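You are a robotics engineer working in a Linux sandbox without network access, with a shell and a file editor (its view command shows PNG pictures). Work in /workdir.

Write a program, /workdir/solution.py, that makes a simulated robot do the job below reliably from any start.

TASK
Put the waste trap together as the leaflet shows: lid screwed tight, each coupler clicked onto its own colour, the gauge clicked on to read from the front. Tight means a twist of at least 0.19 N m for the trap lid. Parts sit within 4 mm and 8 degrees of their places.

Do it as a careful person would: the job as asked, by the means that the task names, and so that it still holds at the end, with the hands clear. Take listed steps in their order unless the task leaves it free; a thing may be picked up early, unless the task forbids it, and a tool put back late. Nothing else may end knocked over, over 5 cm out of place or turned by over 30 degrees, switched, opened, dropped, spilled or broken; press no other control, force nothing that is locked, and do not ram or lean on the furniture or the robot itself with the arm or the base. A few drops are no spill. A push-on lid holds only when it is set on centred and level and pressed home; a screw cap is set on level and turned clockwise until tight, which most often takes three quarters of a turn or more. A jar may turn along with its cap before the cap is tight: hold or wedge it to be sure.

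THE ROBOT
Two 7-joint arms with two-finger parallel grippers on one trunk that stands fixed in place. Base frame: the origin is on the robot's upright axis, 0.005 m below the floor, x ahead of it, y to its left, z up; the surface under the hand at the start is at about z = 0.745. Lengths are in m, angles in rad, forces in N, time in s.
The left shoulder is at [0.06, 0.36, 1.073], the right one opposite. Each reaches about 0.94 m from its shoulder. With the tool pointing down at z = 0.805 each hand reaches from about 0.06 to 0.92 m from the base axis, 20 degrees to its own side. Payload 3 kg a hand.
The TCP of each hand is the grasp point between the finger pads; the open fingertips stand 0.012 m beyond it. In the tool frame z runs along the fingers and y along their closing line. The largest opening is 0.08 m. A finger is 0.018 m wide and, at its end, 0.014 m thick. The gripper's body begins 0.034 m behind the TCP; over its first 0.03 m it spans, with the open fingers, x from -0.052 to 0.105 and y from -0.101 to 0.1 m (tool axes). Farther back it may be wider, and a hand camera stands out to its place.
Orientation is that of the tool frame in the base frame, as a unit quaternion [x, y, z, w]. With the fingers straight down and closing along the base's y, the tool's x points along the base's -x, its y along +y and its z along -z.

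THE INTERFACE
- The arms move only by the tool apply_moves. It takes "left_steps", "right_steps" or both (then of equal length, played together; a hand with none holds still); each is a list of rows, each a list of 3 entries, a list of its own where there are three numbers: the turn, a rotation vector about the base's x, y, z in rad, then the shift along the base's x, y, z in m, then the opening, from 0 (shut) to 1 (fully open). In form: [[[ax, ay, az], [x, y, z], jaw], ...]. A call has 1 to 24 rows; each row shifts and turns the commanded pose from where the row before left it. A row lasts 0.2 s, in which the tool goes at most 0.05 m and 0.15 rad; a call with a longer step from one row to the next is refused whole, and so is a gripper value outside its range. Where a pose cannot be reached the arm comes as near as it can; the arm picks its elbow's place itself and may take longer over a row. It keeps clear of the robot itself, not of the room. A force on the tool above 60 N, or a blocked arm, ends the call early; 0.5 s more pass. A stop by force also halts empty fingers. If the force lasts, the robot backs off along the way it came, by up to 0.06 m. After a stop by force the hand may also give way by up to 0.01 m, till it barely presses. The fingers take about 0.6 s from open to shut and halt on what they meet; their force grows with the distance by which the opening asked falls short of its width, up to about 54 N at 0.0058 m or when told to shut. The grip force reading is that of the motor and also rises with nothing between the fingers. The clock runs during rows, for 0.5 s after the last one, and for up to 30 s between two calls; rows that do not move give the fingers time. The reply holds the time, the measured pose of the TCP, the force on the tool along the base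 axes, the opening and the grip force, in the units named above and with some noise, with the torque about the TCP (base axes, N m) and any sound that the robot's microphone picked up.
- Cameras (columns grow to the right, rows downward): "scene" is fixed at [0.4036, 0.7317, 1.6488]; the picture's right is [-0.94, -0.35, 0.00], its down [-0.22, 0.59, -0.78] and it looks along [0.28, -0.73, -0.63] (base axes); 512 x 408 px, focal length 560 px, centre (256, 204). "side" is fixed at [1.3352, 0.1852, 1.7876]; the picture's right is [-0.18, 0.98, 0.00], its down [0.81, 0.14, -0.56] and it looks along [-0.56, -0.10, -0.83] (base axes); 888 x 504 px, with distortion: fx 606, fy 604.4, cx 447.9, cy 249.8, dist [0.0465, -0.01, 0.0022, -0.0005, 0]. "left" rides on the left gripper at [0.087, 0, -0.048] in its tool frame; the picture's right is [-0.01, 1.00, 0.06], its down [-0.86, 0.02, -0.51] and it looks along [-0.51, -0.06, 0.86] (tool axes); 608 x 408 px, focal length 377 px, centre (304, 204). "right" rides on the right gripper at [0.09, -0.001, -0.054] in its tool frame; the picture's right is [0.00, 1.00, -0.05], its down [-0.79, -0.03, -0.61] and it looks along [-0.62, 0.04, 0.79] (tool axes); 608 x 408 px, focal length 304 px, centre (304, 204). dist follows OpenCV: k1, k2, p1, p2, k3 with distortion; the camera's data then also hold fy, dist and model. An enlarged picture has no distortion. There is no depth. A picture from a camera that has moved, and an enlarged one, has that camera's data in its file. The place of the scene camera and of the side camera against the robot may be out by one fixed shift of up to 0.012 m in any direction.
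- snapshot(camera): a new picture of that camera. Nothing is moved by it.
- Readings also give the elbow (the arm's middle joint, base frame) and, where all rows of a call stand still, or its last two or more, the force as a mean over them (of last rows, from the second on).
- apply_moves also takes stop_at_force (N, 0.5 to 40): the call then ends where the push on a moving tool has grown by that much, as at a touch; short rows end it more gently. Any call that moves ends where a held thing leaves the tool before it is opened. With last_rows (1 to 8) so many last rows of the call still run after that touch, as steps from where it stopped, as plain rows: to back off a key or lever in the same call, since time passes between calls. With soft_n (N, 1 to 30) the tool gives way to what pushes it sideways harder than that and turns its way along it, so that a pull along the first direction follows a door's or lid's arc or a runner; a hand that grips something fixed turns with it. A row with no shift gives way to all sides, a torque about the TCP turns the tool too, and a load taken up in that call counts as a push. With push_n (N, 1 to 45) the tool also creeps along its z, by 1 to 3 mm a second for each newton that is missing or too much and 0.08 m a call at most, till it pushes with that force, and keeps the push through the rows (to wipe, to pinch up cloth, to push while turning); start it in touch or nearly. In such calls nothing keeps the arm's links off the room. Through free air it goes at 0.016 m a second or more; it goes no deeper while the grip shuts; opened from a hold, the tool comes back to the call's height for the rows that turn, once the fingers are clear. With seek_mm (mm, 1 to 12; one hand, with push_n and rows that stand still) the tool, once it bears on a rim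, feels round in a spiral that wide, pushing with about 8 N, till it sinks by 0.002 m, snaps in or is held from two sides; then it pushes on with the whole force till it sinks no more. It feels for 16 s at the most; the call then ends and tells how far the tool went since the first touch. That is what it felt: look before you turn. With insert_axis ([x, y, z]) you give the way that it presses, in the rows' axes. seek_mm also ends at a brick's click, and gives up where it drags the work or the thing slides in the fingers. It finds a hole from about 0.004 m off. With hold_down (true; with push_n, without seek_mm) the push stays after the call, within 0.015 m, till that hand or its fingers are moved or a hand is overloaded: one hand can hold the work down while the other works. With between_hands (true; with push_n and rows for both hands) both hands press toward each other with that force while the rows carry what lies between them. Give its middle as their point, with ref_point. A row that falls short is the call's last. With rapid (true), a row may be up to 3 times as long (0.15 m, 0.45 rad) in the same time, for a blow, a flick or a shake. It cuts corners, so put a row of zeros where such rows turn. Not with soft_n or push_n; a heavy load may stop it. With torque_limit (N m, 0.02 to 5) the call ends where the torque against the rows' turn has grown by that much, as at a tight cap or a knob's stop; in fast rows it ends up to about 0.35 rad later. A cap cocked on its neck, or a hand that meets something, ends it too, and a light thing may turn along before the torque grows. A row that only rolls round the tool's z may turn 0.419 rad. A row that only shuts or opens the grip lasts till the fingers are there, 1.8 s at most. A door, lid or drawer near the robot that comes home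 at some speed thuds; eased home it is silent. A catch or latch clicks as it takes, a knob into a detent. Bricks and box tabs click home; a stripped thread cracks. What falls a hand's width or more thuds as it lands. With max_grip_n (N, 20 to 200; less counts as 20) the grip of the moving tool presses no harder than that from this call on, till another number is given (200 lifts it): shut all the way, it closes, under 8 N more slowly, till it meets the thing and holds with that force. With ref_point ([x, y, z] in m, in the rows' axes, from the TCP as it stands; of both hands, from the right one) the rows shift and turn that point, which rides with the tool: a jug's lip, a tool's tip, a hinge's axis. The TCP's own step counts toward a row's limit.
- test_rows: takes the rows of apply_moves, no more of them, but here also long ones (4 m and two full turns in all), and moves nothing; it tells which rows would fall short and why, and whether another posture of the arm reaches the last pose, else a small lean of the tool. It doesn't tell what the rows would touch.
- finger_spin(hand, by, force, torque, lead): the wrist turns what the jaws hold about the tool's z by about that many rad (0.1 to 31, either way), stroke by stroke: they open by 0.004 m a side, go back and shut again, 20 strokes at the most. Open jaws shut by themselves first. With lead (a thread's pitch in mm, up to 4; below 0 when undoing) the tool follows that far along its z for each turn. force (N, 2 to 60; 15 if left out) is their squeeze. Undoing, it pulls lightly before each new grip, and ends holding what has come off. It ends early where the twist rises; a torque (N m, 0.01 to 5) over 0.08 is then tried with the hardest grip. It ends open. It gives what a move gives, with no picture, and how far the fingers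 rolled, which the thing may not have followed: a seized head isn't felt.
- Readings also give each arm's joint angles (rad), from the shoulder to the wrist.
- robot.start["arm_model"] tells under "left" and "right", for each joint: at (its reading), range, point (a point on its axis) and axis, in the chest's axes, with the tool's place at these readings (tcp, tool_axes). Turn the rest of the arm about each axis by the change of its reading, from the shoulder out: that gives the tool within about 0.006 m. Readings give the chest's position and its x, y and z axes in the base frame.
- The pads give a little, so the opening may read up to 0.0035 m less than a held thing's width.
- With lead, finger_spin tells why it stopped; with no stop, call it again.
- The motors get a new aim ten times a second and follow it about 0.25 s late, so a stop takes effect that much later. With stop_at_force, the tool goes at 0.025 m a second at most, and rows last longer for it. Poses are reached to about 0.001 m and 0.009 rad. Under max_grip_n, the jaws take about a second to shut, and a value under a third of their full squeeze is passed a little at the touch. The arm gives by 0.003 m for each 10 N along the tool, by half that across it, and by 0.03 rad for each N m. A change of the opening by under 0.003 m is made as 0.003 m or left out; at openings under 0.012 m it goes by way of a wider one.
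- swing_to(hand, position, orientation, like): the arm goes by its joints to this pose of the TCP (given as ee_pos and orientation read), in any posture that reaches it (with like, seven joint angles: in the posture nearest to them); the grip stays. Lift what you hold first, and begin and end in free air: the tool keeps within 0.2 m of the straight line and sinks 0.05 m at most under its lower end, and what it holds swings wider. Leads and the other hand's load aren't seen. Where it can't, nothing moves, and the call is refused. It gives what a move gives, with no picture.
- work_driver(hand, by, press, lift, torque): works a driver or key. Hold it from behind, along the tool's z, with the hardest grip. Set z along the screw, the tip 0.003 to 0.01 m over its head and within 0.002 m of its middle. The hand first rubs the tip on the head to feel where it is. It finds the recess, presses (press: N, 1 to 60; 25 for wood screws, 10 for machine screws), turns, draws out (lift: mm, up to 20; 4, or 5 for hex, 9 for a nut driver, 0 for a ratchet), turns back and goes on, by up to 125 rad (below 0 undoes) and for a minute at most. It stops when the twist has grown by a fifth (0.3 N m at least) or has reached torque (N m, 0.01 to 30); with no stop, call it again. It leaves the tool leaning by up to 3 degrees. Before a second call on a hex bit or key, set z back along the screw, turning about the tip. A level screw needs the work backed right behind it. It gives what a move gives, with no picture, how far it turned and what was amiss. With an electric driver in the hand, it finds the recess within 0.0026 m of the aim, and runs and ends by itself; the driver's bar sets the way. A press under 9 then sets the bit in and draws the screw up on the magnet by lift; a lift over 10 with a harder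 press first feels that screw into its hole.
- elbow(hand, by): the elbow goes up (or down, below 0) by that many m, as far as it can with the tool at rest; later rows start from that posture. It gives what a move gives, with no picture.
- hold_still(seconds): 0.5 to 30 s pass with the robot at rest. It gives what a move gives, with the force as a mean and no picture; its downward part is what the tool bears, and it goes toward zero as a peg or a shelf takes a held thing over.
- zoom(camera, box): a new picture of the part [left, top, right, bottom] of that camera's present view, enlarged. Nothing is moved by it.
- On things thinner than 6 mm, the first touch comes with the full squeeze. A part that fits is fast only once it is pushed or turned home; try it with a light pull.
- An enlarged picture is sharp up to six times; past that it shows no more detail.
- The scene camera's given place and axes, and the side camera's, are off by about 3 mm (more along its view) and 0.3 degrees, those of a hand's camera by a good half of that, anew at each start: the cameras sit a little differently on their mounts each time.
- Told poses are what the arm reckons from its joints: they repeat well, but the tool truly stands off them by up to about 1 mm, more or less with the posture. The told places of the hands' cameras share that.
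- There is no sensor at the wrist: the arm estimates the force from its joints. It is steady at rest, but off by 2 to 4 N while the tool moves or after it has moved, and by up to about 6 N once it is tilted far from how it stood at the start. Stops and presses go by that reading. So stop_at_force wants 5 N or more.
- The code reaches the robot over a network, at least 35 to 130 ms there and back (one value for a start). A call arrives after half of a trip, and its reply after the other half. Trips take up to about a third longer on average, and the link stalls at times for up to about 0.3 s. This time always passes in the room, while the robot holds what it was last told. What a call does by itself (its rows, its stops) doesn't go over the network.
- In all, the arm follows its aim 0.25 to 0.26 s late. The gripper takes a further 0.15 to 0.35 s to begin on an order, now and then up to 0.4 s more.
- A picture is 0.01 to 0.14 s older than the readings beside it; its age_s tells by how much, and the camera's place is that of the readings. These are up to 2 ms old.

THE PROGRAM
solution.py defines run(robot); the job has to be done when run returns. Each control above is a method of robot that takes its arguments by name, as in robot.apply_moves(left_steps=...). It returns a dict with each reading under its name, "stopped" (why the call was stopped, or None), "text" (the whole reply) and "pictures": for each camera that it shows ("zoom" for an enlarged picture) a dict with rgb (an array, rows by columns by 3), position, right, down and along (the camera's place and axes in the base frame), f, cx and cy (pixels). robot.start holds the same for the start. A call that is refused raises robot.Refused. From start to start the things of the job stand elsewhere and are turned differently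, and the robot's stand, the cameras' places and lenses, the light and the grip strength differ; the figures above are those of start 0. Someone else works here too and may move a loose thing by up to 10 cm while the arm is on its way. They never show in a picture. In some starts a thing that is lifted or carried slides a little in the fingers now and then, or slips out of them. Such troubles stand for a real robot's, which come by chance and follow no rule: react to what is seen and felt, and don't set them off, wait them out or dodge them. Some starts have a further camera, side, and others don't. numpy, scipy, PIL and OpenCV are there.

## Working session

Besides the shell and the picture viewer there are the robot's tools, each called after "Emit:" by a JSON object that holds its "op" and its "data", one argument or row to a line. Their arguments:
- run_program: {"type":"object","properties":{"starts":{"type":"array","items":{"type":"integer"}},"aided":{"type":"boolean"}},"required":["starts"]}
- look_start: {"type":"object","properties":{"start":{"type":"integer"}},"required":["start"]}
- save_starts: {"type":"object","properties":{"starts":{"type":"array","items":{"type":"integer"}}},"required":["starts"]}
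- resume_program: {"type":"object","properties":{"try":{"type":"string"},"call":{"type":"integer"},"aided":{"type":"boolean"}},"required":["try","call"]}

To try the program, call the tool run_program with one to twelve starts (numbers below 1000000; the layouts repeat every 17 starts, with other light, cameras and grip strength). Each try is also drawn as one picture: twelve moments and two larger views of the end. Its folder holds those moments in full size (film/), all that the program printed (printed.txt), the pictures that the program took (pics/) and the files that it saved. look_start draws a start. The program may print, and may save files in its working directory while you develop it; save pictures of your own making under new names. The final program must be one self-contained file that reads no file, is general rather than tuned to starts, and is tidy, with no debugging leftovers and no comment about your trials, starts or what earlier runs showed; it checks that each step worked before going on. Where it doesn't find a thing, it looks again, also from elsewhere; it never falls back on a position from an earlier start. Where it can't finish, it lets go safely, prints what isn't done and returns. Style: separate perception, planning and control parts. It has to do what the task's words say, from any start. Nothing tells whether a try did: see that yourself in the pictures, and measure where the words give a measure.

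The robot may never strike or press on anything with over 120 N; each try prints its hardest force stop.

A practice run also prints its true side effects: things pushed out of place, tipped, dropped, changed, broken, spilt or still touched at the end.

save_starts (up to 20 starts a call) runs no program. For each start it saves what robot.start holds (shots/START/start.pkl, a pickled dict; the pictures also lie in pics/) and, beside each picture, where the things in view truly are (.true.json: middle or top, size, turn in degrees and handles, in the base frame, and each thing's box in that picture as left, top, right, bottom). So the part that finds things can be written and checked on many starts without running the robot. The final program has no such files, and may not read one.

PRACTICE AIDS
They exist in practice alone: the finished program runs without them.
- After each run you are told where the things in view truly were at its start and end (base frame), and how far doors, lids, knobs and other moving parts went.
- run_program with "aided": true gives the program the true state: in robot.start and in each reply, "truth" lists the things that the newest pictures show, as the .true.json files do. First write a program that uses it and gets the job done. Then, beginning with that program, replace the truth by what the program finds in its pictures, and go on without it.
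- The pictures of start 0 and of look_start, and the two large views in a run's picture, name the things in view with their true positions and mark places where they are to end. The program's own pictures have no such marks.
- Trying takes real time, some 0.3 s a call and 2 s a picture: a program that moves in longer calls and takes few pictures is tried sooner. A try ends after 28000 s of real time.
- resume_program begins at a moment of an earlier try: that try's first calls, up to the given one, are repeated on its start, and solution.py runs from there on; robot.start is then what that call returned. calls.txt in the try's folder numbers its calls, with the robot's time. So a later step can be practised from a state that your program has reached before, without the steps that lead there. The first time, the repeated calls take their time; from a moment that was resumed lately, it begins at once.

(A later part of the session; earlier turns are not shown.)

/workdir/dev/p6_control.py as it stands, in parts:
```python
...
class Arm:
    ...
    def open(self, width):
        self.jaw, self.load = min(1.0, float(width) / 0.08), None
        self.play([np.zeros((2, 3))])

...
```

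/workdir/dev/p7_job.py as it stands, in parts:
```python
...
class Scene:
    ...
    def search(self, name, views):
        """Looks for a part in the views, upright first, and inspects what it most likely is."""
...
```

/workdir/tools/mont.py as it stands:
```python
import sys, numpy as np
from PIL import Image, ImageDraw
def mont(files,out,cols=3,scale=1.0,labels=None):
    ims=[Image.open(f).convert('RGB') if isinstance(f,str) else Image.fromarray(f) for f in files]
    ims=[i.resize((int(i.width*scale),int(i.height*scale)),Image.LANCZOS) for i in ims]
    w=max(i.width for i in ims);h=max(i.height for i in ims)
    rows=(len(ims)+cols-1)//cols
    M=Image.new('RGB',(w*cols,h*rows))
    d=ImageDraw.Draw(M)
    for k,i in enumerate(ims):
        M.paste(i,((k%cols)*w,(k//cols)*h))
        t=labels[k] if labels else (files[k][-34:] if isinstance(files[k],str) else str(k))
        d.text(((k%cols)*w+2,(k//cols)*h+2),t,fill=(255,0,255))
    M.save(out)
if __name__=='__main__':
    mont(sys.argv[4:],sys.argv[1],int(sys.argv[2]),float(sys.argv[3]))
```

Emit:
{"op": "run_program", "data": {
  "starts": [310,307,301,303,123,305],
  "aided": true
}}

```text
start 310: the program ran to its end; ended at 869 s after 478 calls; force stops 0; side effects: none; picture: runs/044_start310/film.png
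truly, at the start (base frame, m): waste trap holder middle [0.784, 0.148, 0.77], turned -46.0 degrees; waste jar middle [0.744, 0.45, 0.789], turned -78.0 degrees; float ball middle [0.634, 0.328, 0.759], turned -81.0 degrees; strainer basket middle [0.76, 0.347, 0.764], turned -81.0 degrees; pleated filter middle [0.618, 0.431, 0.761], turned -81.0 degrees; trap lid middle [0.817, -0.091, 0.757], turned -81.0 degrees; hose coupler middle [0.695, -0.101, 0.754], turned -81.0 degrees; hose coupler middle [0.704, -0.157, 0.754], turned -81.0 degrees; vacuum gauge middle [0.819, -0.192, 0.754], turned -81.0 degrees; fittings tray middle [0.767, -0.147, 0.741], turned -81.0 degrees; jar tray middle [0.689, 0.389, 0.741], turned -81.0 degrees
truly, at the end (base frame, m): waste trap holder middle [0.784, 0.148, 0.77], turned -46.0 degrees; waste jar middle [0.763, 0.17, 0.797], turned -47.0 degrees; float ball middle [0.763, 0.176, 0.776], turned -75.0 degrees; strainer basket middle [0.763, 0.17, 0.833], turned -88.0 degrees; pleated filter middle [0.762, 0.169, 0.834], turned -101.0 degrees; trap lid middle [0.763, 0.17, 0.854], turned -61.0 degrees; hose coupler middle [0.755, 0.184, 0.879], turned -178.0 degrees; hose coupler middle [0.771, 0.156, 0.879], turned -78.0 degrees; vacuum gauge middle [0.82, 0.11, 0.811], turned -47.0 degrees; jar tray middle [0.689, 0.389, 0.741], turned -81.0 degrees
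The lid is tight with 0.81 N m.
red coupler: the red coupler is not where it was expected
The waste trap is together.

start 307: the program ran to its end; ended at 705 s after 422 calls; force stops 0; side effects: none; picture: runs/044_start307/film.png
truly, at the start (base frame, m): waste trap holder middle [0.816, -0.241, 0.765], turned -106.0 degrees; waste jar middle [0.9, 0.086, 0.784], turned -101.0 degrees; float ball middle [0.756, 0.009, 0.755], turned -104.0 degrees; strainer basket middle [0.873, -0.02, 0.76], turned -104.0 degrees; pleated filter middle [0.782, 0.116, 0.757], turned -104.0 degrees; trap lid middle [0.773, -0.417, 0.753], turned -104.0 degrees; hose coupler middle [0.662, -0.38, 0.751], turned -104.0 degrees; hose coupler middle [0.648, -0.438, 0.751], turned -104.0 degrees; vacuum gauge middle [0.735, -0.515, 0.751], turned -104.0 degrees; fittings tray middle [0.707, -0.452, 0.737], turned -104.0 degrees
truly, at the end (base frame, m): waste trap holder middle [0.816, -0.241, 0.765], turned -106.0 degrees; waste jar middle [0.823, -0.213, 0.792], turned -106.0 degrees; float ball middle [0.815, -0.214, 0.772], turned -121.0 degrees; strainer basket middle [0.823, -0.214, 0.826], turned -121.0 degrees; pleated filter middle [0.822, -0.214, 0.828], turned -113.0 degrees; trap lid middle [0.823, -0.213, 0.847], turned 54.0 degrees; hose coupler middle [0.813, -0.226, 0.871], turned -165.0 degrees; hose coupler middle [0.832, -0.201, 0.871], turned 179.0 degrees; vacuum gauge middle [0.802, -0.29, 0.805], turned -106.0 degrees; fittings tray middle [0.707, -0.452, 0.737], turned -104.0 degrees
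The lid is tight with 0.58 N m.
The waste trap is together.

start 301: the program ran to its end; ended at 722 s after 438 calls; force stops 0; side effects: none; picture: runs/044_start301/film.png
truly, at the start (base frame, m): waste trap holder middle [0.831, -0.145, 0.779], turned -76.0 degrees; waste jar middle [0.912, 0.148, 0.798], turned -99.0 degrees; float ball middle [0.769, 0.074, 0.768], turned -102.0 degrees; strainer basket middle [0.89, 0.048, 0.773], turned -102.0 degrees; pleated filter middle [0.791, 0.174, 0.771], turned -102.0 degrees; trap lid middle [0.797, -0.365, 0.766], turned -103.0 degrees; hose coupler middle [0.684, -0.328, 0.764], turned -103.0 degrees; hose coupler middle [0.671, -0.382, 0.764], turned -103.0 degrees; vacuum gauge middle [0.761, -0.456, 0.764], turned -103.0 degrees; fittings tray middle [0.731, -0.397, 0.751], turned -103.0 degrees; jar tray middle [0.84, 0.111, 0.751], turned -102.0 degrees
truly, at the end (base frame, m): waste trap holder middle [0.827, -0.146, 0.779], turned -80.0 degrees; waste jar middle [0.821, -0.117, 0.806], turned -81.0 degrees; float ball middle [0.822, -0.111, 0.785], turned -105.0 degrees; strainer basket middle [0.822, -0.117, 0.84], turned -123.0 degrees; pleated filter middle [0.823, -0.118, 0.842], turned 150.0 degrees; trap lid middle [0.821, -0.117, 0.861], turned 130.0 degrees; hose coupler middle [0.831, -0.129, 0.885], turned 37.0 degrees; hose coupler middle [0.811, -0.105, 0.885], turned 169.0 degrees; vacuum gauge middle [0.836, -0.197, 0.819], turned -81.0 degrees; fittings tray middle [0.731, -0.397, 0.751], turned -103.0 degrees
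The lid is tight with 0.52 N m.
The waste trap is together.

start 303: the program ran to its end; ended at 804 s after 484 calls; force stops 0; side effects: none; picture: runs/044_start303/film.png
truly, at the start (base frame, m): waste trap holder middle [0.833, -0.186, 0.782], turned -78.0 degrees; waste jar middle [0.896, 0.117, 0.8], turned -98.0 degrees; float ball middle [0.751, 0.037, 0.771], turned -101.0 degrees; strainer basket middle [0.875, 0.013, 0.776], turned -101.0 degrees; pleated filter middle [0.771, 0.141, 0.774], turned -101.0 degrees; trap lid middle [0.798, -0.384, 0.769], turned -98.0 degrees; hose coupler middle [0.679, -0.356, 0.767], turned -98.0 degrees; hose coupler middle [0.671, -0.414, 0.767], turned -98.0 degrees; vacuum gauge middle [0.769, -0.482, 0.767], turned -98.0 degrees; fittings tray middle [0.733, -0.423, 0.754], turned -98.0 degrees; blue plug middle [0.776, -0.675, 0.754], turned 73.0 degrees; yellow plug middle [0.804, -0.663, 0.754], turned 74.0 degrees; blue plug middle [0.772, -0.701, 0.754], turned 72.0 degrees; red plug middle [0.831, -0.652, 0.754], turned -86.0 degrees
truly, at the end (base frame, m): waste trap holder middle [0.831, -0.187, 0.782], turned -81.0 degrees; waste jar middle [0.826, -0.158, 0.808], turned -82.0 degrees; float ball middle [0.824, -0.163, 0.788], turned -110.0 degrees; strainer basket middle [0.827, -0.157, 0.842], turned -99.0 degrees; pleated filter middle [0.827, -0.157, 0.844], turned -121.0 degrees; trap lid middle [0.826, -0.158, 0.863], turned -164.0 degrees; hose coupler middle [0.841, -0.154, 0.887], turned 33.0 degrees; hose coupler middle [0.811, -0.162, 0.887], turned 45.0 degrees; vacuum gauge middle [0.839, -0.237, 0.821], turned -82.0 degrees; fittings tray middle [0.733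, -0.423, 0.754], turned -98.0 degrees
The lid is tight with 0.85 N m.
white coupler: the white coupler is not where it was expected
The waste trap is together.

start 123: the program ran to its end; ended at 1144 s after 661 calls; force stops 0; side effects: none; picture: runs/044_start123/film.png
truly, at the start (base frame, m): waste trap holder middle [0.784, 0.148, 0.77], turned -46.0 degrees; waste jar middle [0.744, 0.45, 0.789], turned -78.0 degrees; float ball middle [0.634, 0.328, 0.759], turned -81.0 degrees; strainer basket middle [0.76, 0.347, 0.764], turned -81.0 degrees; pleated filter middle [0.618, 0.431, 0.761], turned -81.0 degrees; trap lid middle [0.817, -0.091, 0.757], turned -81.0 degrees; hose coupler middle [0.695, -0.101, 0.754], turned -81.0 degrees; hose coupler middle [0.704, -0.157, 0.754], turned -81.0 degrees; vacuum gauge middle [0.819, -0.192, 0.754], turned -81.0 degrees; fittings tray middle [0.767, -0.147, 0.741], turned -81.0 degrees; jar tray middle [0.689, 0.389, 0.741], turned -81.0 degrees; blue plug middle [0.887, -0.349, 0.741], turned 92.0 degrees; yellow plug middle [0.909, -0.33, 0.741], turned 93.0 degrees; blue plug middle [0.891, -0.375, 0.741], turned 91.0 degrees; red plug middle [0.932, -0.31, 0.741], turned -67.0 degrees
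truly, at the end (base frame, m): waste trap holder middle [0.784, 0.148, 0.77], turned -46.0 degrees; waste jar middle [0.763, 0.169, 0.797], turned -48.0 degrees; float ball middle [0.758, 0.165, 0.776], turned -74.0 degrees; strainer basket middle [0.763, 0.17, 0.833], turned -86.0 degrees; pleated filter middle [0.763, 0.169, 0.834], turned -98.0 degrees; trap lid middle [0.763, 0.169, 0.854], turned -61.0 degrees; hose coupler middle [0.755, 0.184, 0.879], turned -81.0 degrees; hose coupler middle [0.771, 0.155, 0.879], turned -79.0 degrees; vacuum gauge middle [0.82, 0.11, 0.811], turned -38.0 degrees; jar tray middle [0.689, 0.389, 0.741], turned -81.0 degrees
The lid is tight with 0.66 N m.
gauge: it has not clicked
gauge: it does not sit right
gauge: it does not sit right
gauge: it does not sit right
gauge: it does not sit right
gauge: it does not sit right
gauge: it does not sit right
gauge: it does not sit right
gauge: it does not sit right
gauge: it does not sit right
gauge: it does not sit right
Stopped: the gauge would not go on
Not done: gauge.

start 305: the program ran to its end; ended at 819 s after 462 calls; force stops 0; side effects: none; picture: runs/044_start305/film.png
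truly, at the start (base frame, m): waste trap holder middle [0.817, 0.142, 0.767], turned -65.0 degrees; waste jar middle [0.746, 0.464, 0.786], turned -74.0 degrees; float ball middle [0.653, 0.334, 0.757], turned -77.0 degrees; strainer basket middle [0.77, 0.361, 0.762], turned -77.0 degrees; pleated filter middle [0.628, 0.437, 0.759], turned -77.0 degrees; trap lid middle [0.877, -0.058, 0.755], turned -85.0 degrees; hose coupler middle [0.76, -0.058, 0.752], turned -85.0 degrees; hose coupler middle [0.765, -0.116, 0.752], turned -85.0 degrees; vacuum gauge middle [0.872, -0.16, 0.752], turned -85.0 degrees; jar tray middle [0.699, 0.399, 0.739], turned -77.0 degrees; fittings tray middle [0.825, -0.11, 0.739], turned -85.0 degrees
truly, at the end (base frame, m): waste trap holder middle [0.817, 0.142, 0.767], turned -65.0 degrees; waste jar middle [0.805, 0.169, 0.794], turned -66.0 degrees; float ball middle [0.81, 0.168, 0.774], turned -79.0 degrees; strainer basket middle [0.805, 0.169, 0.828], turned -23.0 degrees; pleated filter middle [0.805, 0.169, 0.83], turned -29.0 degrees; trap lid middle [0.805, 0.169, 0.849], turned 3.0 degrees; hose coupler middle [0.789, 0.168, 0.873], turned -69.0 degrees; hose coupler middle [0.821, 0.17, 0.873], turned -11.0 degrees; vacuum gauge middle [0.839, 0.096, 0.807], turned -66.0 degrees; jar tray middle [0.699, 0.399, 0.739], turned -77.0 degrees
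The lid is tight with 0.58 N m.
gauge: the gauge is not where it was expected
The waste trap is together.
```

```bash
cd /workdir && cat > tmp/w10.py <<'EOF'
import glob,re,sys
for f in sorted(glob.glob('runs/%s_start*/log.txt'%sys.argv[1])):
    out=''; on=False
    for l in open(f):
        if 'PUSH' in l: on=True; P=[]; ev=''; lean=l.split()[-1]
        if on:
            m=re.search(r'press .*F\[([^\]]*)\].* w(\S+) z(\S+)',l)
            if m: P.append((float(m[1].split()[2]),float(m[3])))
            if 'heard' in l: ev+=re.search(r'heard: ([a-z, ]*)',l)[1]+' '
            if 'CHECK' in l or 'TROUBLE' in l:
                on=False; out+=' | t%s %s %s%s'%(lean,'%.0fN dz%.1f'%(P[-1][0],P[0][1]-P[-1][1]) if P else '-',ev,'yaw'+l.split()[-1] if 'gauge' in l else '')
    print(f[5:17],out)
EOF
python3 tmp/w10.py 044; awk '/PLAN gauge/{f=1} f' runs/044_start123/log.txt | grep -v "holder" | cut -c1-125 | head -44
```

```text
044_start123  | t0.20 40N dz1.9 snap  | t0.20 29N dz2.4 snap  | t0.10 30N dz1.3 snap 
044_start301  | t0.20 38N dz1.1 snap  | t0.20 22N dz1.1 snap  | t0.19 7N dz0.0 snap yaw-0.9
044_start303  | t0.21 38N dz3.0 snap  | t0.20 40N dz3.6 snap  | t0.30 11N dz0.0 snap yaw-0.8
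044_start305  | t0.19 12N dz1.2 snap  | t0.20 14N dz1.1 snap  | t0.20 9N dz0.0 snap yaw-0.3
044_start307  | t0.20 39N dz1.5 snap  | t0.21 35N dz1.2 snap  | t0.19 10N dz0.0 snap yaw-0.1
044_start310  | t0.19 42N dz2.1 snap  | t0.20 44N dz2.6 snap  | t0.10 21N dz0.9 snap yaw0.1
343 553s PLAN gauge right tilt -0.2 cost 1.0 via [630.  75.] lean 0
346 562s   look gauge 1 e0.97 c0.78 last0.97 sh1.00 err [-0.4  0.1  0.6] dy0.0
348 565s   look gauge 2 e0.99 c0.82 last0.99 sh1.00 err [-0.7 -0.3 -0.4] dy0.5
349 569s    lower [-0.5 -0.   0.2] F[ 1.2 -2.4 -0.7] tw0.18 w62.9 z765.8 strain[-0.5 -0.   0.2] q1 -0.0
350 569s   look gauge 3 e0.98 c0.83 last1.00 sh0.73 err [-0.7 -0.2 -0.1] dy0.5
351 573s    close  F[ 1.  -2.6 -0.5] tw0.12 w42.5 z765.5 strain[-0.6  0.1 -0.1] q1 -0.0
355 581s   load q0.88/0.90 gauge 87 moved [0. 0. 0.] err [-0.6  1.3 -0.5] dy0.8
357 585s    lower [-0.1 -0.1  5.9] F[ 0.5 -3.  -0.5] tw0.17 w42.5 z761.5 strain[0. 0. 0.] q1 -0.3
373 610s   INSPECT gauge True 0.98 err [-0.2  1.3  0.7] dy0.4
373 610s PLAN gauge left tilt -0.1 cost 0.9 
376 621s   look gauge 1 e0.96 c0.85 last0.96 sh1.00 err [0.1 1.5 0.9] dy-0.1
378 624s   look gauge 2 e0.96 c0.85 last0.97 sh1.00 err [0.1 1.5 0.7] dy-0.1
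379 628s    lower [ 0.1 -0.1 -0.4] F[ 1.6 -0.6  0.6] tw0.24 w63.2 z761.6 strain[ 0.1 -0.1 -0.4] q1 0.4
380 628s   look gauge 3 e0.96 c0.86 last0.97 sh0.62 err [0.1 1.5 0.9] dy-0.1
381 632s    close  F[ 1.6 -0.5  0.7] tw0.22 w42.2 z761.6 strain[ 0.1 -0.1 -0.4] q1 0.4
390 643s   load q0.96/0.95 gauge 78 moved [0. 0. 0.] err [0.2 1.8 0.2] dy-6.8
392 647s    lower [-0.1  0.  10.8] F[-1.4 -0.1 -1.1] tw0.13 w41.8 z829.3 strain[0. 0. 0.] q1 -0.0
393 652s    ! ['the left tool went since the first touch: [-0.0025, -0.0007, 0.0005]', 'stopped in row 2 (left hand): it sank
393 652s    seek  F[ 3.2 -2.   1.2] tw0.10 w41.8 z823.9 strain[0.  0.  0.6] q1 -0.0
394 653s    lower [0.2 0.  5.4] F[ 2.3 -1.1  1.4] tw0.10 w41.8 z823.9 strain[0. 0. 0.] q1 -0.0
399 659s   look gauge 1 e0.98 c0.80 last0.98 sh1.00 err [0.4 1.4 1.2] dy-0.1 lean 1.3/0
399 659s TROUBLE it has not clicked
421 699s   INSPECT gauge True 0.94 err [-0.1  1.9  0.6] dy0.4
425 714s   look gauge 1 e0.96 c0.75 last0.96 sh1.00 err [0.2 1.8 0.9] dy0.4
427 717s   look gauge 2 e0.96 c0.76 last0.96 sh0.80 err [0.1 1.9 0.7] dy0.4
428 720s    lower [0.2 0.  0.3] F[ 1.3  0.3 -0.8] tw0.20 w19.8 z842.5 strain[0.2 0.  0.3] q1 0.0
429 720s   look gauge 3 e0.96 c0.79 last0.96 sh0.70 err [0.2 1.8 0.8] dy0.4
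430 723s    close  F[ 1.4  0.2 -0.7] tw0.21 w0.0 z842.4 strain[0.2 0.  0.2] q1 0.0
431 724s    press  F[ 0.2 -1.8  3.9] tw0.09 w0.0 z840.8 strain[ 0.9 -0.2  2.9] q1 0.0
431 724s PUSH lean 0.10
432 725s    press  F[ 1.3 -1.9  9.2] tw0.12 w0.0 z840.8 strain[ 1.7 -0.4  7.5] q1 0.0
433 726s    press  F[ 1.8 -2.4 13.9] tw0.09 w0.0 z840.7 strain[ 2.4 -0.7 11.8] q1 0.0
434 728s    press  F[-0.6 -2.  18.8] tw0.14 w0.0 z839.6 strain[ 2.1 -0.9 15.2] q1 0.0
435 729s    press  F[-0.8 -1.3 25.8] tw0.09 w0.0 z839.6 strain[ 3.4 -1.3 19.9] q1 0.0
436 730s    ! ['heard: snap']
436 730s    press  F[ 2.4 -2.2 29.9] tw0.03 w0.0 z839.5 strain[ 4.7 -1.6 23.3] q1 0.0
440 734s   look gauge 1 e0.98 c0.80 last0.98 sh1.00 err [0.5 0.9 0.5] dy0.4
442 736s   look gauge 2 e0.99 c0.80 last1.00 sh1.00 err [0.5 0.9 0.8] dy0.4
442 736s TROUBLE it does not sit right
442 736s CHECK gauge [1.1 0.2 1. ] yaw 8.5
464 776s   INSPECT gauge True 0.96 err [-0.1  1.1  0.5] dy0.4
465 776s   look gauge 1 e0.98 c0.89 last0.98 sh1.00 err [-0.4  1.1  0.5] dy0.4
467 783s   look gauge 2 e0.99 c0.87 last0.99 sh1.00 err [-0.5  1.   0.7] dy0.4
467 783s TROUBLE it does not sit right
```

```bash
cd /workdir && fs=""; for d in runs/044_* runs/041_start30[02]; do n=$(grep "load q.* gauge" $d/log.txt | tail -1 | awk '{printf "%04d",$1}'); fs="$fs $d/v${n}_load.jpg"; done; python3 tools/mont.py tmp/a.png 4 0.7 $fs; grep -h "load q.* \(gauge\|jar\).*dy" runs/0{33,38,44}_*/log.txt | grep -v lean | awk '{print $5,$NF}' | sed 's/dy//' | awk '{a[$1]=a[$1]" "$2} END{for(k in a) print k,a[k]}'
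```

```text
gauge  0.4 -0.1 0.1 0.0 0.1 0.4 -0.1 -0.3 0.4 -3.8 -0.7 -0.4 0.7 0.1 0.5 -0.5 0.5 0.8 -6.8 0.3 -0.3 -0.1 -0.3 0.1
jar  -0.2 -0.6 3.2 -0.4 -0.2 -0.1 -0.1 90.1 -0.2 0.1 -0.7 0.4 -0.8 -0.5 1.4 -0.0 -0.4 -0.2 -0.1 0.3
```

View /workdir/tmp/a.png

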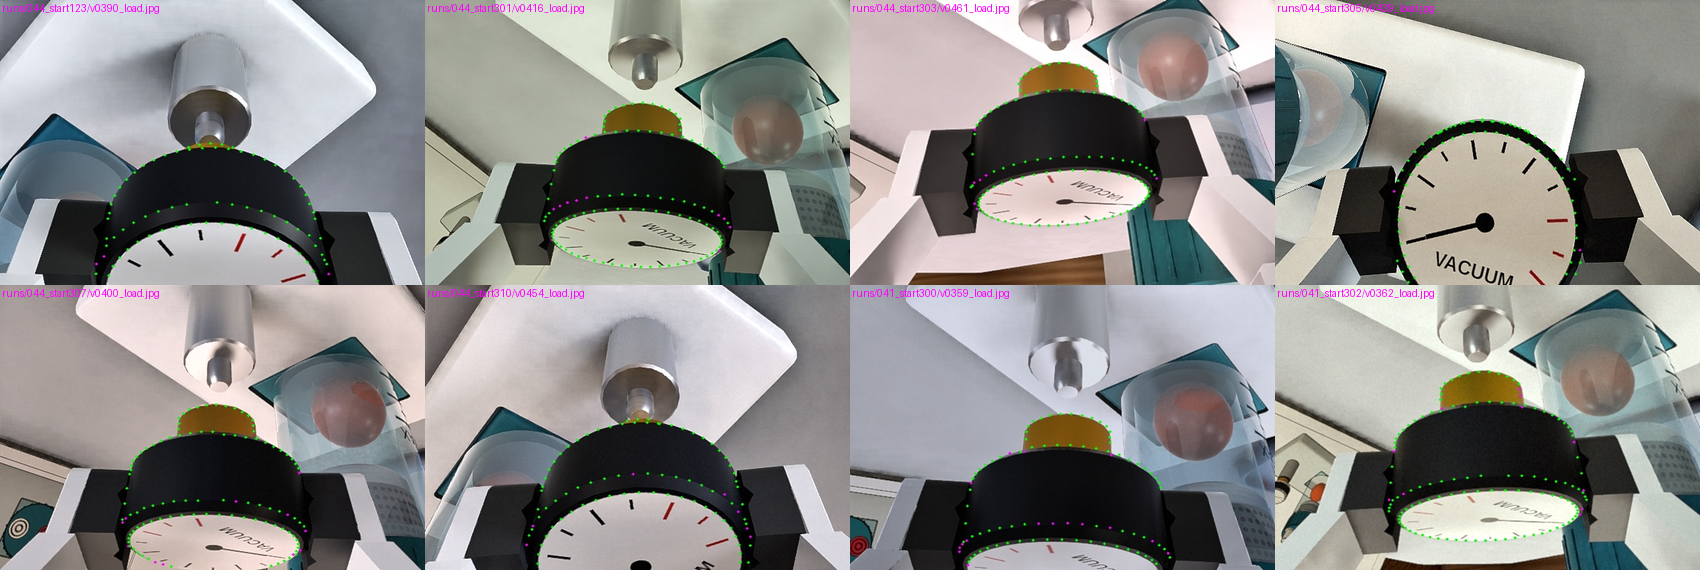

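```bash
cd /workdir && ls runs/044_start123/pics | sed -n '200,206p'; ls runs/044_start123/pics | wc -l; f=$(ls runs/044_start123/pics/*zoom.json | head -1); head -c 700 $f; ls runs/038_start117/pics | wc -l;  ls runs/033_start107/pics | wc -l; df -h /workdir | tail -1
```

```text
341_zoom.png
343_zoom.json
343_zoom.png
345_zoom.json
345_zoom.png
347_zoom.json
347_zoom.png
512
{"position": [0.5406, 0.4613, 0.9707], "right": [0.9899, 0.1403, -0.0193], "down": [0.1415, -0.9752, 0.1704], "along": [0.0051, -0.1714, -0.9852], "f": 1000.6, "cx": -12.3, "cy": 191.7, "age_s": 0.027}278
262
/dev/vda        252G  7.4G   74G  10% /
```

```bash
cd /workdir; ls; ls dev tools runs | head -150; wc -l dev/*.py
```

```text
dev
pics
runs
shots
solution.py
start0
tmp
tools
dev:
aid.py
base0.py
debug.py
drop.py
p1_geometry.py
p2_models.py
p2b_dims.py
p3_perception.py
p4_survey.py
p5_planning.py
p6_control.py
p7_job.py

runs:
002_start0
003_start0
004_start15
005_start15
006_start15
007_start15
008_start15
009_start15
010_start15
011_start15
013_start9
014_start10
014_start9
015_start15
016_start15
017_start15
018_start0
018_start1
018_start11
018_start12
018_start13
018_start2
018_start3
018_start4
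018_start5
018_start6
018_start7
018_start8
019_start15
020_start0
020_start13
020_start15
021_start13
022_start0
022_start13
022_start15
022_start16
023_start102
023_start103
023_start104
023_start105
023_start106
023_start107
023_start108
023_start109
023_start110
023_start16
024_start108
025_start109
026_start109
027_start109
028_start109
029_start109
030_start109
031_start109
032_start109
033_start104
033_start105
033_start106
033_start107
033_start108
033_start109
033_start111
033_start112
033_start113
033_start114
033_start115
033_start116
037_start200
037_start201
037_start202
037_start203
037_start206
037_start210
037_start243
037_start244
038_start104
038_start112
038_start117
038_start118
038_start119
038_start120
038_start121
038_start122
038_start123
038_start124
038_start125
038_start127
039_start127
040_start127
041_start300
041_start301
041_start302
041_start303
041_start304
041_start305
041_start306
041_start307
041_start308
041_start309
041_start310
041_start311
042_start310
043_start303
044_start123
044_start301
044_start303
044_start305
044_start307
044_start310

tools:
build.sh
cam.py
dims.py
ed.py
errs.py
lib.py
mont.py
sum.sh
tab.py
    35 dev/aid.py
    53 dev/base0.py
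   102 dev/debug.py
    38 dev/drop.py
    98 dev/p1_geometry.py
   178 dev/p2_models.py
    95 dev/p2b_dims.py
   355 dev/p3_perception.py
   194 dev/p4_survey.py
   313 dev/p5_planning.py
   217 dev/p6_control.py
   549 dev/p7_job.py
  2227 total
```

```bash
cd /workdir; cat dev/p7_job.py
```

```text
# ======================================================================================
# The job: keeping track of the parts, and the leaflet's steps
# ======================================================================================

TABLE_GUESS = 0.74
OVERVIEWS = [(0.54, (0.16, 0.48)), (0.66, (0.03, 0.33, 0.6)), (0.45, (0.1, 0.42))]
EASIEST_FIRST = ("filter", "lid", "ball", "jar", "gauge", "basket", "holder",
                 "red coupler", "white coupler")
SURE = 0.45
SEATED = 4 * MM


class Scene:
    """Where the parts are, and the looks that keep this knowledge true."""

    def __init__(self, arms):
        self.arms, self.bodies, self.mounted = arms, {}, []
        self.table, self.scale = TABLE_GUESS, 1.0
        self.first_places, self.failed_poses, self.imprint = [], [], None

    def others(self, *names):
        return [body for name, body in self.bodies.items() if name not in names]

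    def room(self, *names):
        return Room(self.others(*names), self.table, self.failed_poses)

    @contextmanager
    def trying(self, pose):
        """Keeps a tool pose in mind as one that failed, unless the block runs through."""
        self.failed_poses.append(pose)
        yield
        self.failed_poses.pop()

    def seat(self, part, above=0.0):
        """The part's pose on its base, or this many nominal mm above that."""
        base, (x, z) = self.bodies[part.base], part.seat
        return standing(base.world(np.array([x, 0, z + above]) * MM), yaw_of(base.pose))

    def is_on_seat(self, part, body):
        """Whether the body stands on the part's seat, fastened or not."""
        off = inverse(self.seat(part)) @ body.pose
        return (np.linalg.norm(off[:2, 3]) < part.play * MM and lean_of(off) < 0.14
                and abs(off[2, 3]) < SEATED + part.short * MM * bool(part.fastening))

    def park(self, arm):
        home = pose_of(tool_rotation(0.0), [0.5, 1.4 * SHOULDERS[arm.side][1], 1.1])
        if np.linalg.norm(arm.pose[:3, 3] - home[:3, 3]) > 0.06:
            arm.travel(home, self.room())

    def use(self, side):
        """The arm of this side, with the other one out of its way."""
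        self.park(self.arms[SIDES[1 - SIDES.index(side)]])
        return self.arms[side]

    def overviews(self, x, ys):
        views = []
        for side in SIDES:
            arm = self.use(side)
            for y in np.copysign(ys, SHOULDERS[side][1]):
                arm.travel(pose_of(tool_rotation(0.0), [x, y, 1.1]), self.room())
                views.append(arm.snapshot())
        return views

    def attitudes(self, name, lean=0.0, height=TRAY_FLOOR):
        """A part at rest with this lean, in each heading that looks different."""
        body = Body(SHAPES[name], np.eye(4), self.scale)
        spot = UP * (self.table + height + {"holder": -4, "ball": 4}.get(name, 0) * MM)
        count = 24 if np.sin(lean) > 0.01 else body.shape.headings
        span = np.pi / 2 if name == "jar" and not lean else 2 * np.pi
        yaws = -np.pi / 2 + span * ((np.arange(count) + 0.5) / count - 0.5)
        return [body.resting(spot, lean, yaw) for yaw in yaws]

    def views_around(self, arm, name, body, count):
        views = []
        for pose in poses_around(arm.side, arm.camera, body.middle, self.room(), count):
            arm.travel(shifted(pose, UP * max(0.0, self.table + 0.15 - pose[2, 3])), self.room())
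            views.append(self.close_view(arm, name, replace(body, scale=1.3 * body.scale)))
        return views

    def calibrate(self, side, name):
        arm, body = self.use(side), self.bodies[name]
        views = self.views_around(arm, name, body, 6)
        found = calibrate(body, views, arm.mount)
        arm.mount.calibrated = found.quality > SURE
        if not arm.mount.calibrated:
            arm.mount.error = np.eye(4)
        return found

    def measure_kit(self, views):
        """Finds the table's height and the kit's scale on a part that is easy to tell."""
        finds = {name: find(self.attitudes(name), views, slack=0.01, growth=0.05)
                 for name in ("filter", "lid", "gauge")}
        for name in sorted(finds, key=lambda name: finds[name].quality < 1.4 * SURE):
            if finds[name].quality > SURE:
                self.bodies[name] = finds[name].body
                found = self.calibrate(nearest_side(finds[name].body.middle), name)
                if found.quality > SURE:
                    self.bodies[name] = found.body
                    self.table, self.scale = found.body.pose[2, 3] - TRAY_FLOOR, found.body.scale
                    return True
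                del self.bodies[name]
        return False

    def survey(self):
        views = []
        for viewpoints in OVERVIEWS:
            if len(self.bodies) < len(EASIEST_FIRST):
                views += self.overviews(*viewpoints)
                if self.bodies or self.measure_kit(views):
                    self.spot_parts(views)
        for side, arm in self.arms.items():
            marks = self.bodies.keys() & {"filter", "lid", "gauge", "red coupler"}
            for name in sorted(marks, key=lambda name: reach(side, self.bodies[name].middle)):
                if not arm.mount.calibrated:
                    self.calibrate(side, name)
        for name in EASIEST_FIRST:
            if name in self.bodies:
                self.update(name, refined(self.bodies[name], views).body.pose)
            elif not self.search(name, views):
                raise Hopeless(f"the {name} is not to be found")
        self.first_places = [body.middle for body in self.others()]

    def spot_parts(self, views):
        """Notes the parts that the views show beyond doubt."""
        for name in EASIEST_FIRST:
            if name not in self.bodies:
                found = find(self.attitudes(name), views, self.others())
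                if found.quality > 1.15 * SURE:
                    self.bodies[name] = found.body

    def with_riders(self, name):
        """The part and all that are mounted on it."""
        return [name] + [rider for part in self.mounted if part.base == name
                         for rider in self.with_riders(part.name)]

    def update(self, name, pose):
        """Notes a part's new pose; those whose height follows from the table's keep to it."""
        if name == "holder":
            pose = shifted(pose, UP * (self.table - pose[2, 3]))
        change = pose @ np.linalg.inv(self.bodies[name].pose)
        for each in self.with_riders(name):
            self.bodies[each] = self.bodies[each].at(change @ self.bodies[each].pose)

    def close_view(self, arm, name, body):
        blockers = [] if body.shape is SHAPES["filter top"] else self.others(name)
        return arm.zoom(body, blockers + ([arm.held] if arm.load else []))

    def look(self, arm, name, views, looks="", **slack):
        """Adds a view of a part to the views, and finds from all of them just where it stands."""
        body = replace(self.bodies[name], shape=SHAPES[looks or name])
        view = self.close_view(arm, name, body)
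        if views and not sightings_of(body, [view]):
            return
        views.append(view)
        found = refined(body, views, **slack)
        if min(found.presence, judge(found.body, [view]).presence / 0.7) < SURE:
            raise Trouble(f"the {name} is not where it was expected")
        self.update(name, found.body.pose)

    def note_load(self, arm):
        """Remembers how the part looks as it has just been gripped."""
        view = arm.zoom(arm.held)
        arm.held = fit(arm.held, [view], pinched(arm.pose, 0.6 * MM, 0.4 * MM, 0.004)).body
        self.imprint = imprint_of(arm.held, view)

    def look_at_load(self, arm):
        """Finds out whether the part has slid in the fingers, and by how much."""
        body, views = replace(arm.held, shape=self.imprint), [arm.zoom(arm.held)]
        still = judge(body, views)
        slid = fit(body, views, pinched(arm.pose, 3 * MM, 5 * MM, 0.1), 1200)
        if max(still.edges, slid.edges) < 0.8 * SURE:
            raise Trouble("it does not sit in the fingers as expected")
        if slid.edges > still.edges + 0.1:
            arm.held = arm.held.at(slid.body.pose)

    def glances(self, name):
        """Two wide views of where a part was last."""
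        point = self.bodies[name].middle
        arm, views = self.use(nearest_side(point)), []
        for aside in (0.09, -0.09):
            rotation = tool_rotation(bearing(arm.side, point))
            arm.hover(viewing_pose(arm.camera, rotation, point, 0.36, aside), self.room())
            views.append(arm.snapshot(self.others(name)))
        return views

    def inspect(self, name, guess):
        """Looks from several sides whether a part is about where it is guessed, level or not."""
        views = self.views_around(self.use(nearest_side(guess.middle)), name, guess, 4)
        found = settled(guess, views)
        if len(views) < 2 or found.presence < SURE:
            return False
        self.bodies.setdefault(name, found.body)
        self.update(name, found.body.pose)
        return True

    def search(self, name, views):
        """Looks for a part in the views, upright first, and inspects what it most likely is."""
        taken = self.others(*self.with_riders(name))
        for view in views:
            view.blockers[1:] = taken
        rounds = [[(0.0, TRAY_FLOOR)]]
        if name != "holder":
            leans = TOPPLED_LEANS[:0] if name == "ball" else TOPPLED_LEANS
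            rounds += [[(lean, height) for lean in [0.0, *leans]]
                       for height in (TRAY_FLOOR / 2, HOLDER_TOP * MM * self.scale)]
        for rests in rounds:
            finds = [find(self.attitudes(name, *rest), views, taken) for rest in rests]
            for found in sorted(finds, key=lambda each: 0.02 * lean_of(each.body.pose) - each.quality)[:3]:
                if found.quality > 0.8 * SURE and self.inspect(name, found.body):
                    return True
        return False

    def relocate(self, name):
        """Finds a part again: at its last place, else around there, else all over the table."""
        views = self.glances(name)
        found = refined(self.bodies[name], views)
        if found.quality > 0.8 * SURE:
            if self.inspect(name, found.body):
                return
            views = self.glances(name)
        if self.search(name, views):
            return
        if not any(self.search(name, self.overviews(*viewpoints)) for viewpoints in OVERVIEWS):
            raise Hopeless(f"the {name} is not to be found")

    def free_spots(self, name):
        """Bare places among the parts where this one can be put down, roomy ones first."""
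        views, room, spots = self.overviews(*OVERVIEWS[0]), self.room(name), []
        radius = self.bodies[name].shape.radius * self.scale
        places = spots_between(self.first_places, self.table + TRAY_FLOOR)
        for margin, spot in itertools.product((0.05, 0.025), places):
            apart = all(np.linalg.norm(spot - other) > 0.05 for other in spots)
            roomy = room.tree.query(spot[:2])[0] > radius + margin
            if apart and roomy and is_bare(spot, radius + 0.008, views):
                spots.append(spot)
        return sorted(spots, key=farthest_reach)[:10]


THREAD_PITCH = 2.7 * MM
HOLD_DOWN = 18.0
TIGHT = 0.3


class Job:
    """The leaflet's steps, each with its check and with the way back from what can go wrong."""

    def __init__(self, robot):
        self.link = Link(robot)
        self.arms = {side: Arm(self.link, side) for side in SIDES}
        self.scene = Scene(self.arms)
        self.lid_tight, self.pushes, self.taken_from = False, Counter(), None

    def plan(self, part):
        scene = self.scene
        body, seat, room = scene.bodies[part.name], scene.seat(part, part.short), scene.room(part.name)
        if lean_of(body.pose) > TOPPLED:
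            transfer = plan_righting(part, body, room, scene.free_spots(part.name))
        else:
            transfer = plan_direct(part, body, seat, room)
            if transfer.cost > 1.2:
                relay = plan_relay(part, body, seat, room, scene.free_spots(part.name))
                transfer = relay if relay.cost + 0.5 < transfer.cost else transfer
        if np.isinf(transfer.cost):
            raise Hopeless(f"no arm can bring the {part.name} to its place")
        return transfer

    def reach_for(self, arm, grasp):
        """Lowers the open fingers to a grasp, or to just above a tray's rim that is in their way."""
        gap = arm.lower(grasp)
        if gap > 6 * MM:
            raise Trouble("the fingers met something")
        if gap > 2 * MM or arm.push > 0.7 * TOUCH_FORCE:
            arm.rise(1.5 * MM)

    def grip(self, part, transfer):
        """Grips a part and gives the arm, or None if a close look calls for a new plan."""
        scene, name, views = self.scene, part.name, []
        arm, body = scene.use(transfer.side), scene.bodies[name]
        planned = transfer.grasp(part, body)
        with scene.trying(planned):
            arm.open(opening_for(part, body.scale))
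            arm.hover(planned @ standing([0, 0.045, -0.08]), scene.room())
            scene.look(arm, name, views)
            grasp = transfer.grasp(part, scene.bodies[name])
            if np.linalg.norm(rotvec_of(grasp[:3, :3] @ planned[:3, :3].T)) > 0.12:
                return None
            over_top = body.cloud[:, 2].max() + 0.01 - Hand(arm.width).lowest(grasp)[1]
            arm.travel(shifted(grasp, UP * over_top), scene.room())
            scene.look(arm, name, views)
            self.reach_for(arm, transfer.grasp(part, scene.bodies[name]))
            scene.look(arm, name, views)
            arm.close(part.squeeze)
            if abs(arm.width - (part.girth * body.scale - 3) * MM) > 7 * MM:
                raise Trouble("the fingers did not close on it")
        return arm

    def take(self, arm, part):
        """Notes that the gripped part now goes with the hand."""
        self.taken_from = self.scene.bodies[part.name].pose
        arm.carry(self.scene.bodies.pop(part.name))
        self.scene.note_load(arm)

    def let_go(self, arm, name):
        if arm.load:
            fall = (arm.held.pose[2, 3] - self.scene.table - TRAY_FLOOR) * arm.slipped
            self.scene.bodies[name] = arm.held.at(shifted(arm.held.pose, -UP * fall))
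        arm.release()
        if name == "lid" and not arm.slipped:
            self.peel_off_lid(arm)
        arm.slipped = False
        arm.rise(0.05)

    def peel_off_lid(self, arm):
        """Makes sure that neither of the opened fingers is caught on the lid's wall."""
        for angle in (0.08, 0.16, -0.16, 0.2, -0.2):
            lid = self.scene.bodies["lid"]
            found = refined(lid, [self.scene.close_view(arm, "lid", lid)], shift=5 * MM, lean=0.05)
            aside = abs(apply(inverse(arm.pose), found.body.middle)[1])
            if found.presence < SURE or arm.width / 2 - aside > lid.shape.radius * lid.scale + 3 * MM:
                return
            arm.rock(angle)
        raise Hopeless("a finger is caught on the lid")

    def set_down(self, arm, part, place):
        goal = place @ inverse(arm.load.pose)
        with self.scene.trying(goal):
            arm.travel(shifted(goal, UP * max(0.03, arm.pose[2, 3] - goal[2, 3])), self.scene.room())
        with suppress(Trouble):
            self.scene.look_at_load(arm)
        goal = place @ inverse(arm.load.pose)
        arm.move([shifted(goal, UP * (arm.pose[2, 3] - goal[2, 3]))])
        arm.lower(shifted(goal, -UP * 0.01))
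        self.let_go(arm, part.name)

    def insert(self, arm, part):
        scene, views = self.scene, []
        base = "holder" if part.base == "jar" else part.base
        seat = plan_put(arm.side, arm.pose, part, arm.load, scene.seat(part, part.short), scene.room())
        if seat is None:
            raise Trouble("the arm cannot bring it to its place as it is held")
        if part.name == "lid":
            seat = shifted(seat, (scene.bodies["basket"].middle - seat[:3, 3]) * [0.6, 0.6, 0])
        spin = inverse(scene.seat(part, part.short)) @ seat

        def goal(above):
            return scene.seat(part, above) @ spin @ inverse(arm.load.pose)

        for aside in (0.05, -0.05):
            pose = goal(part.entry + 40)
            arm.hover(shifted(pose, aside * pose[:3, 1]), scene.room())
            scene.look(arm, base, views)
        for _ in range(2):
            arm.travel(goal(part.entry + 14), scene.room())
            scene.look(arm, base, views)
            scene.look_at_load(arm)
            arm.move([goal(part.entry + 4)], pace=0.01)
            start = arm.pose
            sunk = arm.feel_down(goal(part.short - 4), 7 * MM)
            dragged = (arm.pose - start)[:3, 3] * [1, 1, 0]
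            scene.update("holder", shifted(scene.bodies["holder"].pose, dragged * sunk))
            if sunk:
                return
        raise Trouble("it does not go in")

    def click(self, arm):
        """Presses harder and harder until a click is heard."""
        for force in range(12, 54, 5):
            if not self.link.clicked:
                arm.press(force)

    def push_home(self, part):
        """Clicks a part home with the fingertips on top of it, which needs no friction."""
        self.pushes[part.name] += 1
        top, body = replace(part, girth=part.crown[0], tips=part.crown[1]), self.scene.bodies[part.name]
        transfer = plan_direct(top, body, body.pose, self.scene.room(part.name))
        if self.pushes[part.name] > 4 or np.isinf(transfer.cost):
            raise Hopeless(f"the {part.name} does not click")
        arm = self.grip(top, transfer)
        if arm:
            arm.press(TOUCH_FORCE)
            self.click(arm)
            self.let_go(arm, part.name)
        if not self.link.clicked:
            raise Trouble("it has not clicked")

    def twist_lid(self, arm, angle, **options):
        """Turns the gripped lid clockwise about its axis; tells whether that was cut short."""
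        axis, pose = self.scene.bodies["lid"].middle, arm.pose
        angles = np.linspace(0, angle, 2 + int(angle / 0.065))[1:]
        stopped = arm.follow([shifted(turned_about(pose, -UP * each, axis), -UP * THREAD_PITCH * each / 2 / np.pi)
                              for each in angles], **options)
        self.scene.update("lid", arm.pose @ inverse(pose) @ self.scene.bodies["lid"].pose)
        return stopped

    def stroke(self, arm, length):
        """Turns the lid, bearing down so that the holder stays; tells the twist at the end."""
        end = wound_yaw(arm.side, arm.pose) - length
        for _ in range(12):
            left = wound_yaw(arm.side, arm.pose) - end
            if left < 0.1:
                break
            arm.press(HOLD_DOWN)
            idle = arm.twist
            stopped = self.twist_lid(arm, min(left, 1.4), torque_limit=TIGHT)
            if stopped or arm.twist - idle > TIGHT:
                arm.press(HOLD_DOWN)
                idle = arm.twist if stopped else idle
                for _ in range(6):
                    if arm.twist - idle < 1.7 * TIGHT:
                        self.twist_lid(arm, 0.015)
                if arm.twist - idle > TIGHT:
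                    loaded = arm.twist
                    arm.release()
                    return loaded - arm.twist
        return 0.0

    def screw(self, part):
        scene, turned = self.scene, 0.0
        while turned < 10 * np.pi:
            lid = scene.bodies["lid"]
            scene.update("lid", standing(lid.pose[:3, 3], yaw_of(lid.pose)))
            transfer, length = plan_stroke(part, scene.bodies["lid"], scene.room("lid"))
            if not length:
                raise Hopeless("no arm can turn the lid")
            arm, views = scene.use(transfer.side), []
            grasp = transfer.grasp(part, scene.bodies["lid"])
            arm.open(0.08)
            for aside in (0.05, 0.0):
                arm.hover(shifted(grasp, aside * grasp[:3, 1]), scene.room())
                scene.look(arm, "lid", views, rise=3 * MM)
            if not scene.is_on_seat(part, scene.bodies["lid"]):
                raise Trouble("it does not sit right")
            if arm.lower(transfer.grasp(part, scene.bodies["lid"])) > 3 * MM:
                raise Trouble("the fingers met something")
            arm.close(part.squeeze)
            twist = self.stroke(arm, length)
            self.let_go(arm, "lid")
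            turned += length
            if twist > TIGHT:
                print(f"The lid is tight with {twist:.2f} N m.")
                self.lid_tight = True
                return
        raise Hopeless("the lid does not get tight")

    def bring(self, part):
        """Takes a part to its seat, or to a stopover on the way; tells whether it has arrived."""
        transfer = self.plan(part)
        arm = self.grip(part, transfer)
        if not arm:
            return False
        self.take(arm, part)
        if transfer.stopover is not None:
            self.set_down(arm, part, transfer.stopover)
            self.scene.relocate(part.name)
            return False
        self.insert(arm, part)
        if part.fastening == "click" and arm.pose[2, 2] < -0.73:
            self.click(arm)
        self.let_go(arm, part.name)
        if not part.fastening:
            self.scene.update(part.name, self.scene.seat(part))
        return True

    def is_fast(self, part):
        return {"screw": self.lid_tight, "click": self.link.clicked}.get(part.fastening, False)

    def fasten(self, part):
        if part.fastening and not self.is_fast(part):
            (self.screw if part.fastening == "screw" else self.push_home)(part)

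    def check(self, part):
        scene, views = self.scene, []
        point = scene.bodies[part.name].middle
        arm = min(self.arms.values(), key=lambda each: np.linalg.norm(each.pose[:3, 3] - point))
        slack = dict(shift=max(3, part.play / 2) * MM, rise=3 * MM)
        scene.look(arm, part.name, views, part.looks, **slack)
        arm.hover(shifted(arm.pose, 0.05 * arm.pose[:3, 1]), scene.room())
        scene.look(arm, part.name, views, part.looks, **slack)
        off = inverse(scene.seat(part)) @ scene.bodies[part.name].pose
        turned = part.keyed and abs(yaw_of(off)) > 0.12
        if turned or off[2, 3] > SEATED or not scene.is_on_seat(part, scene.bodies[part.name]):
            raise Trouble("it does not sit right")
        if not part.fastening:
            scene.update(part.name, scene.seat(part) @ standing(off[:3, 3] * [0.7, 0.7, 0]))

    def free_hands(self, part):
        """Lets go of the part: where it is if it rests there, else back where it came from."""
        for arm in self.arms.values():
            if arm.load and not arm.slipped and not self.scene.is_on_seat(part, arm.held):
                arm.relax()
                self.set_down(arm, part, self.taken_from)
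            elif arm.jaw == 0:
                self.let_go(arm, part.name)

    def recover(self, part):
        """Frees the hands and finds out how things stand now."""
        scene = self.scene
        self.free_hands(part)
        scene.relocate("holder")
        body, seat = scene.bodies[part.name], scene.seat(part, part.short / 2 * bool(part.fastening))
        if np.linalg.norm((body.pose - seat)[:2, 3]) < 0.06:
            seated = Body(SHAPES[part.looks or part.name], standing(seat[:3, 3], yaw_of(body.pose)), body.scale)
            if scene.inspect(part.name, seated):
                return
        scene.relocate(part.name)

    def mount(self, part):
        """Does one step of the leaflet, and starts it anew from how things stand if it goes wrong."""
        scene, troubled, self.link.clicked = self.scene, False, False
        for _ in range(12):
            try:
                if troubled:
                    self.recover(part)
                troubled = False
                if self.is_fast(part) or scene.is_on_seat(part, scene.bodies[part.name]) or self.bring(part):
                    self.fasten(part)
                    self.check(part)
                    scene.mounted.append(part)
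                    return
            except Hopeless:
                raise
            except Trouble as trouble:
                print(f"{part.name}: {trouble}")
                troubled = True
        raise Hopeless(f"the {part.name} would not go on")

    def finish(self):
        """Leaves the hands empty and clear of the work, and tells how far the job got."""
        undone = LEAFLET[len(self.scene.mounted):]
        for part in undone[:1] * 2:
            with suppress(Trouble):
                self.free_hands(part)
        for arm in self.arms.values():
            with suppress(Trouble):
                self.scene.park(arm)
        print(f"Not done: {', '.join(part.name for part in undone)}." if undone else
              "The waste trap is together.")


def run(robot):
    job = Job(robot)
    try:
        job.scene.survey()
        for part in LEAFLET:
            job.mount(part)
    except Trouble as trouble:
        print(f"Stopped: {trouble}")
    finally:
        job.finish()
```

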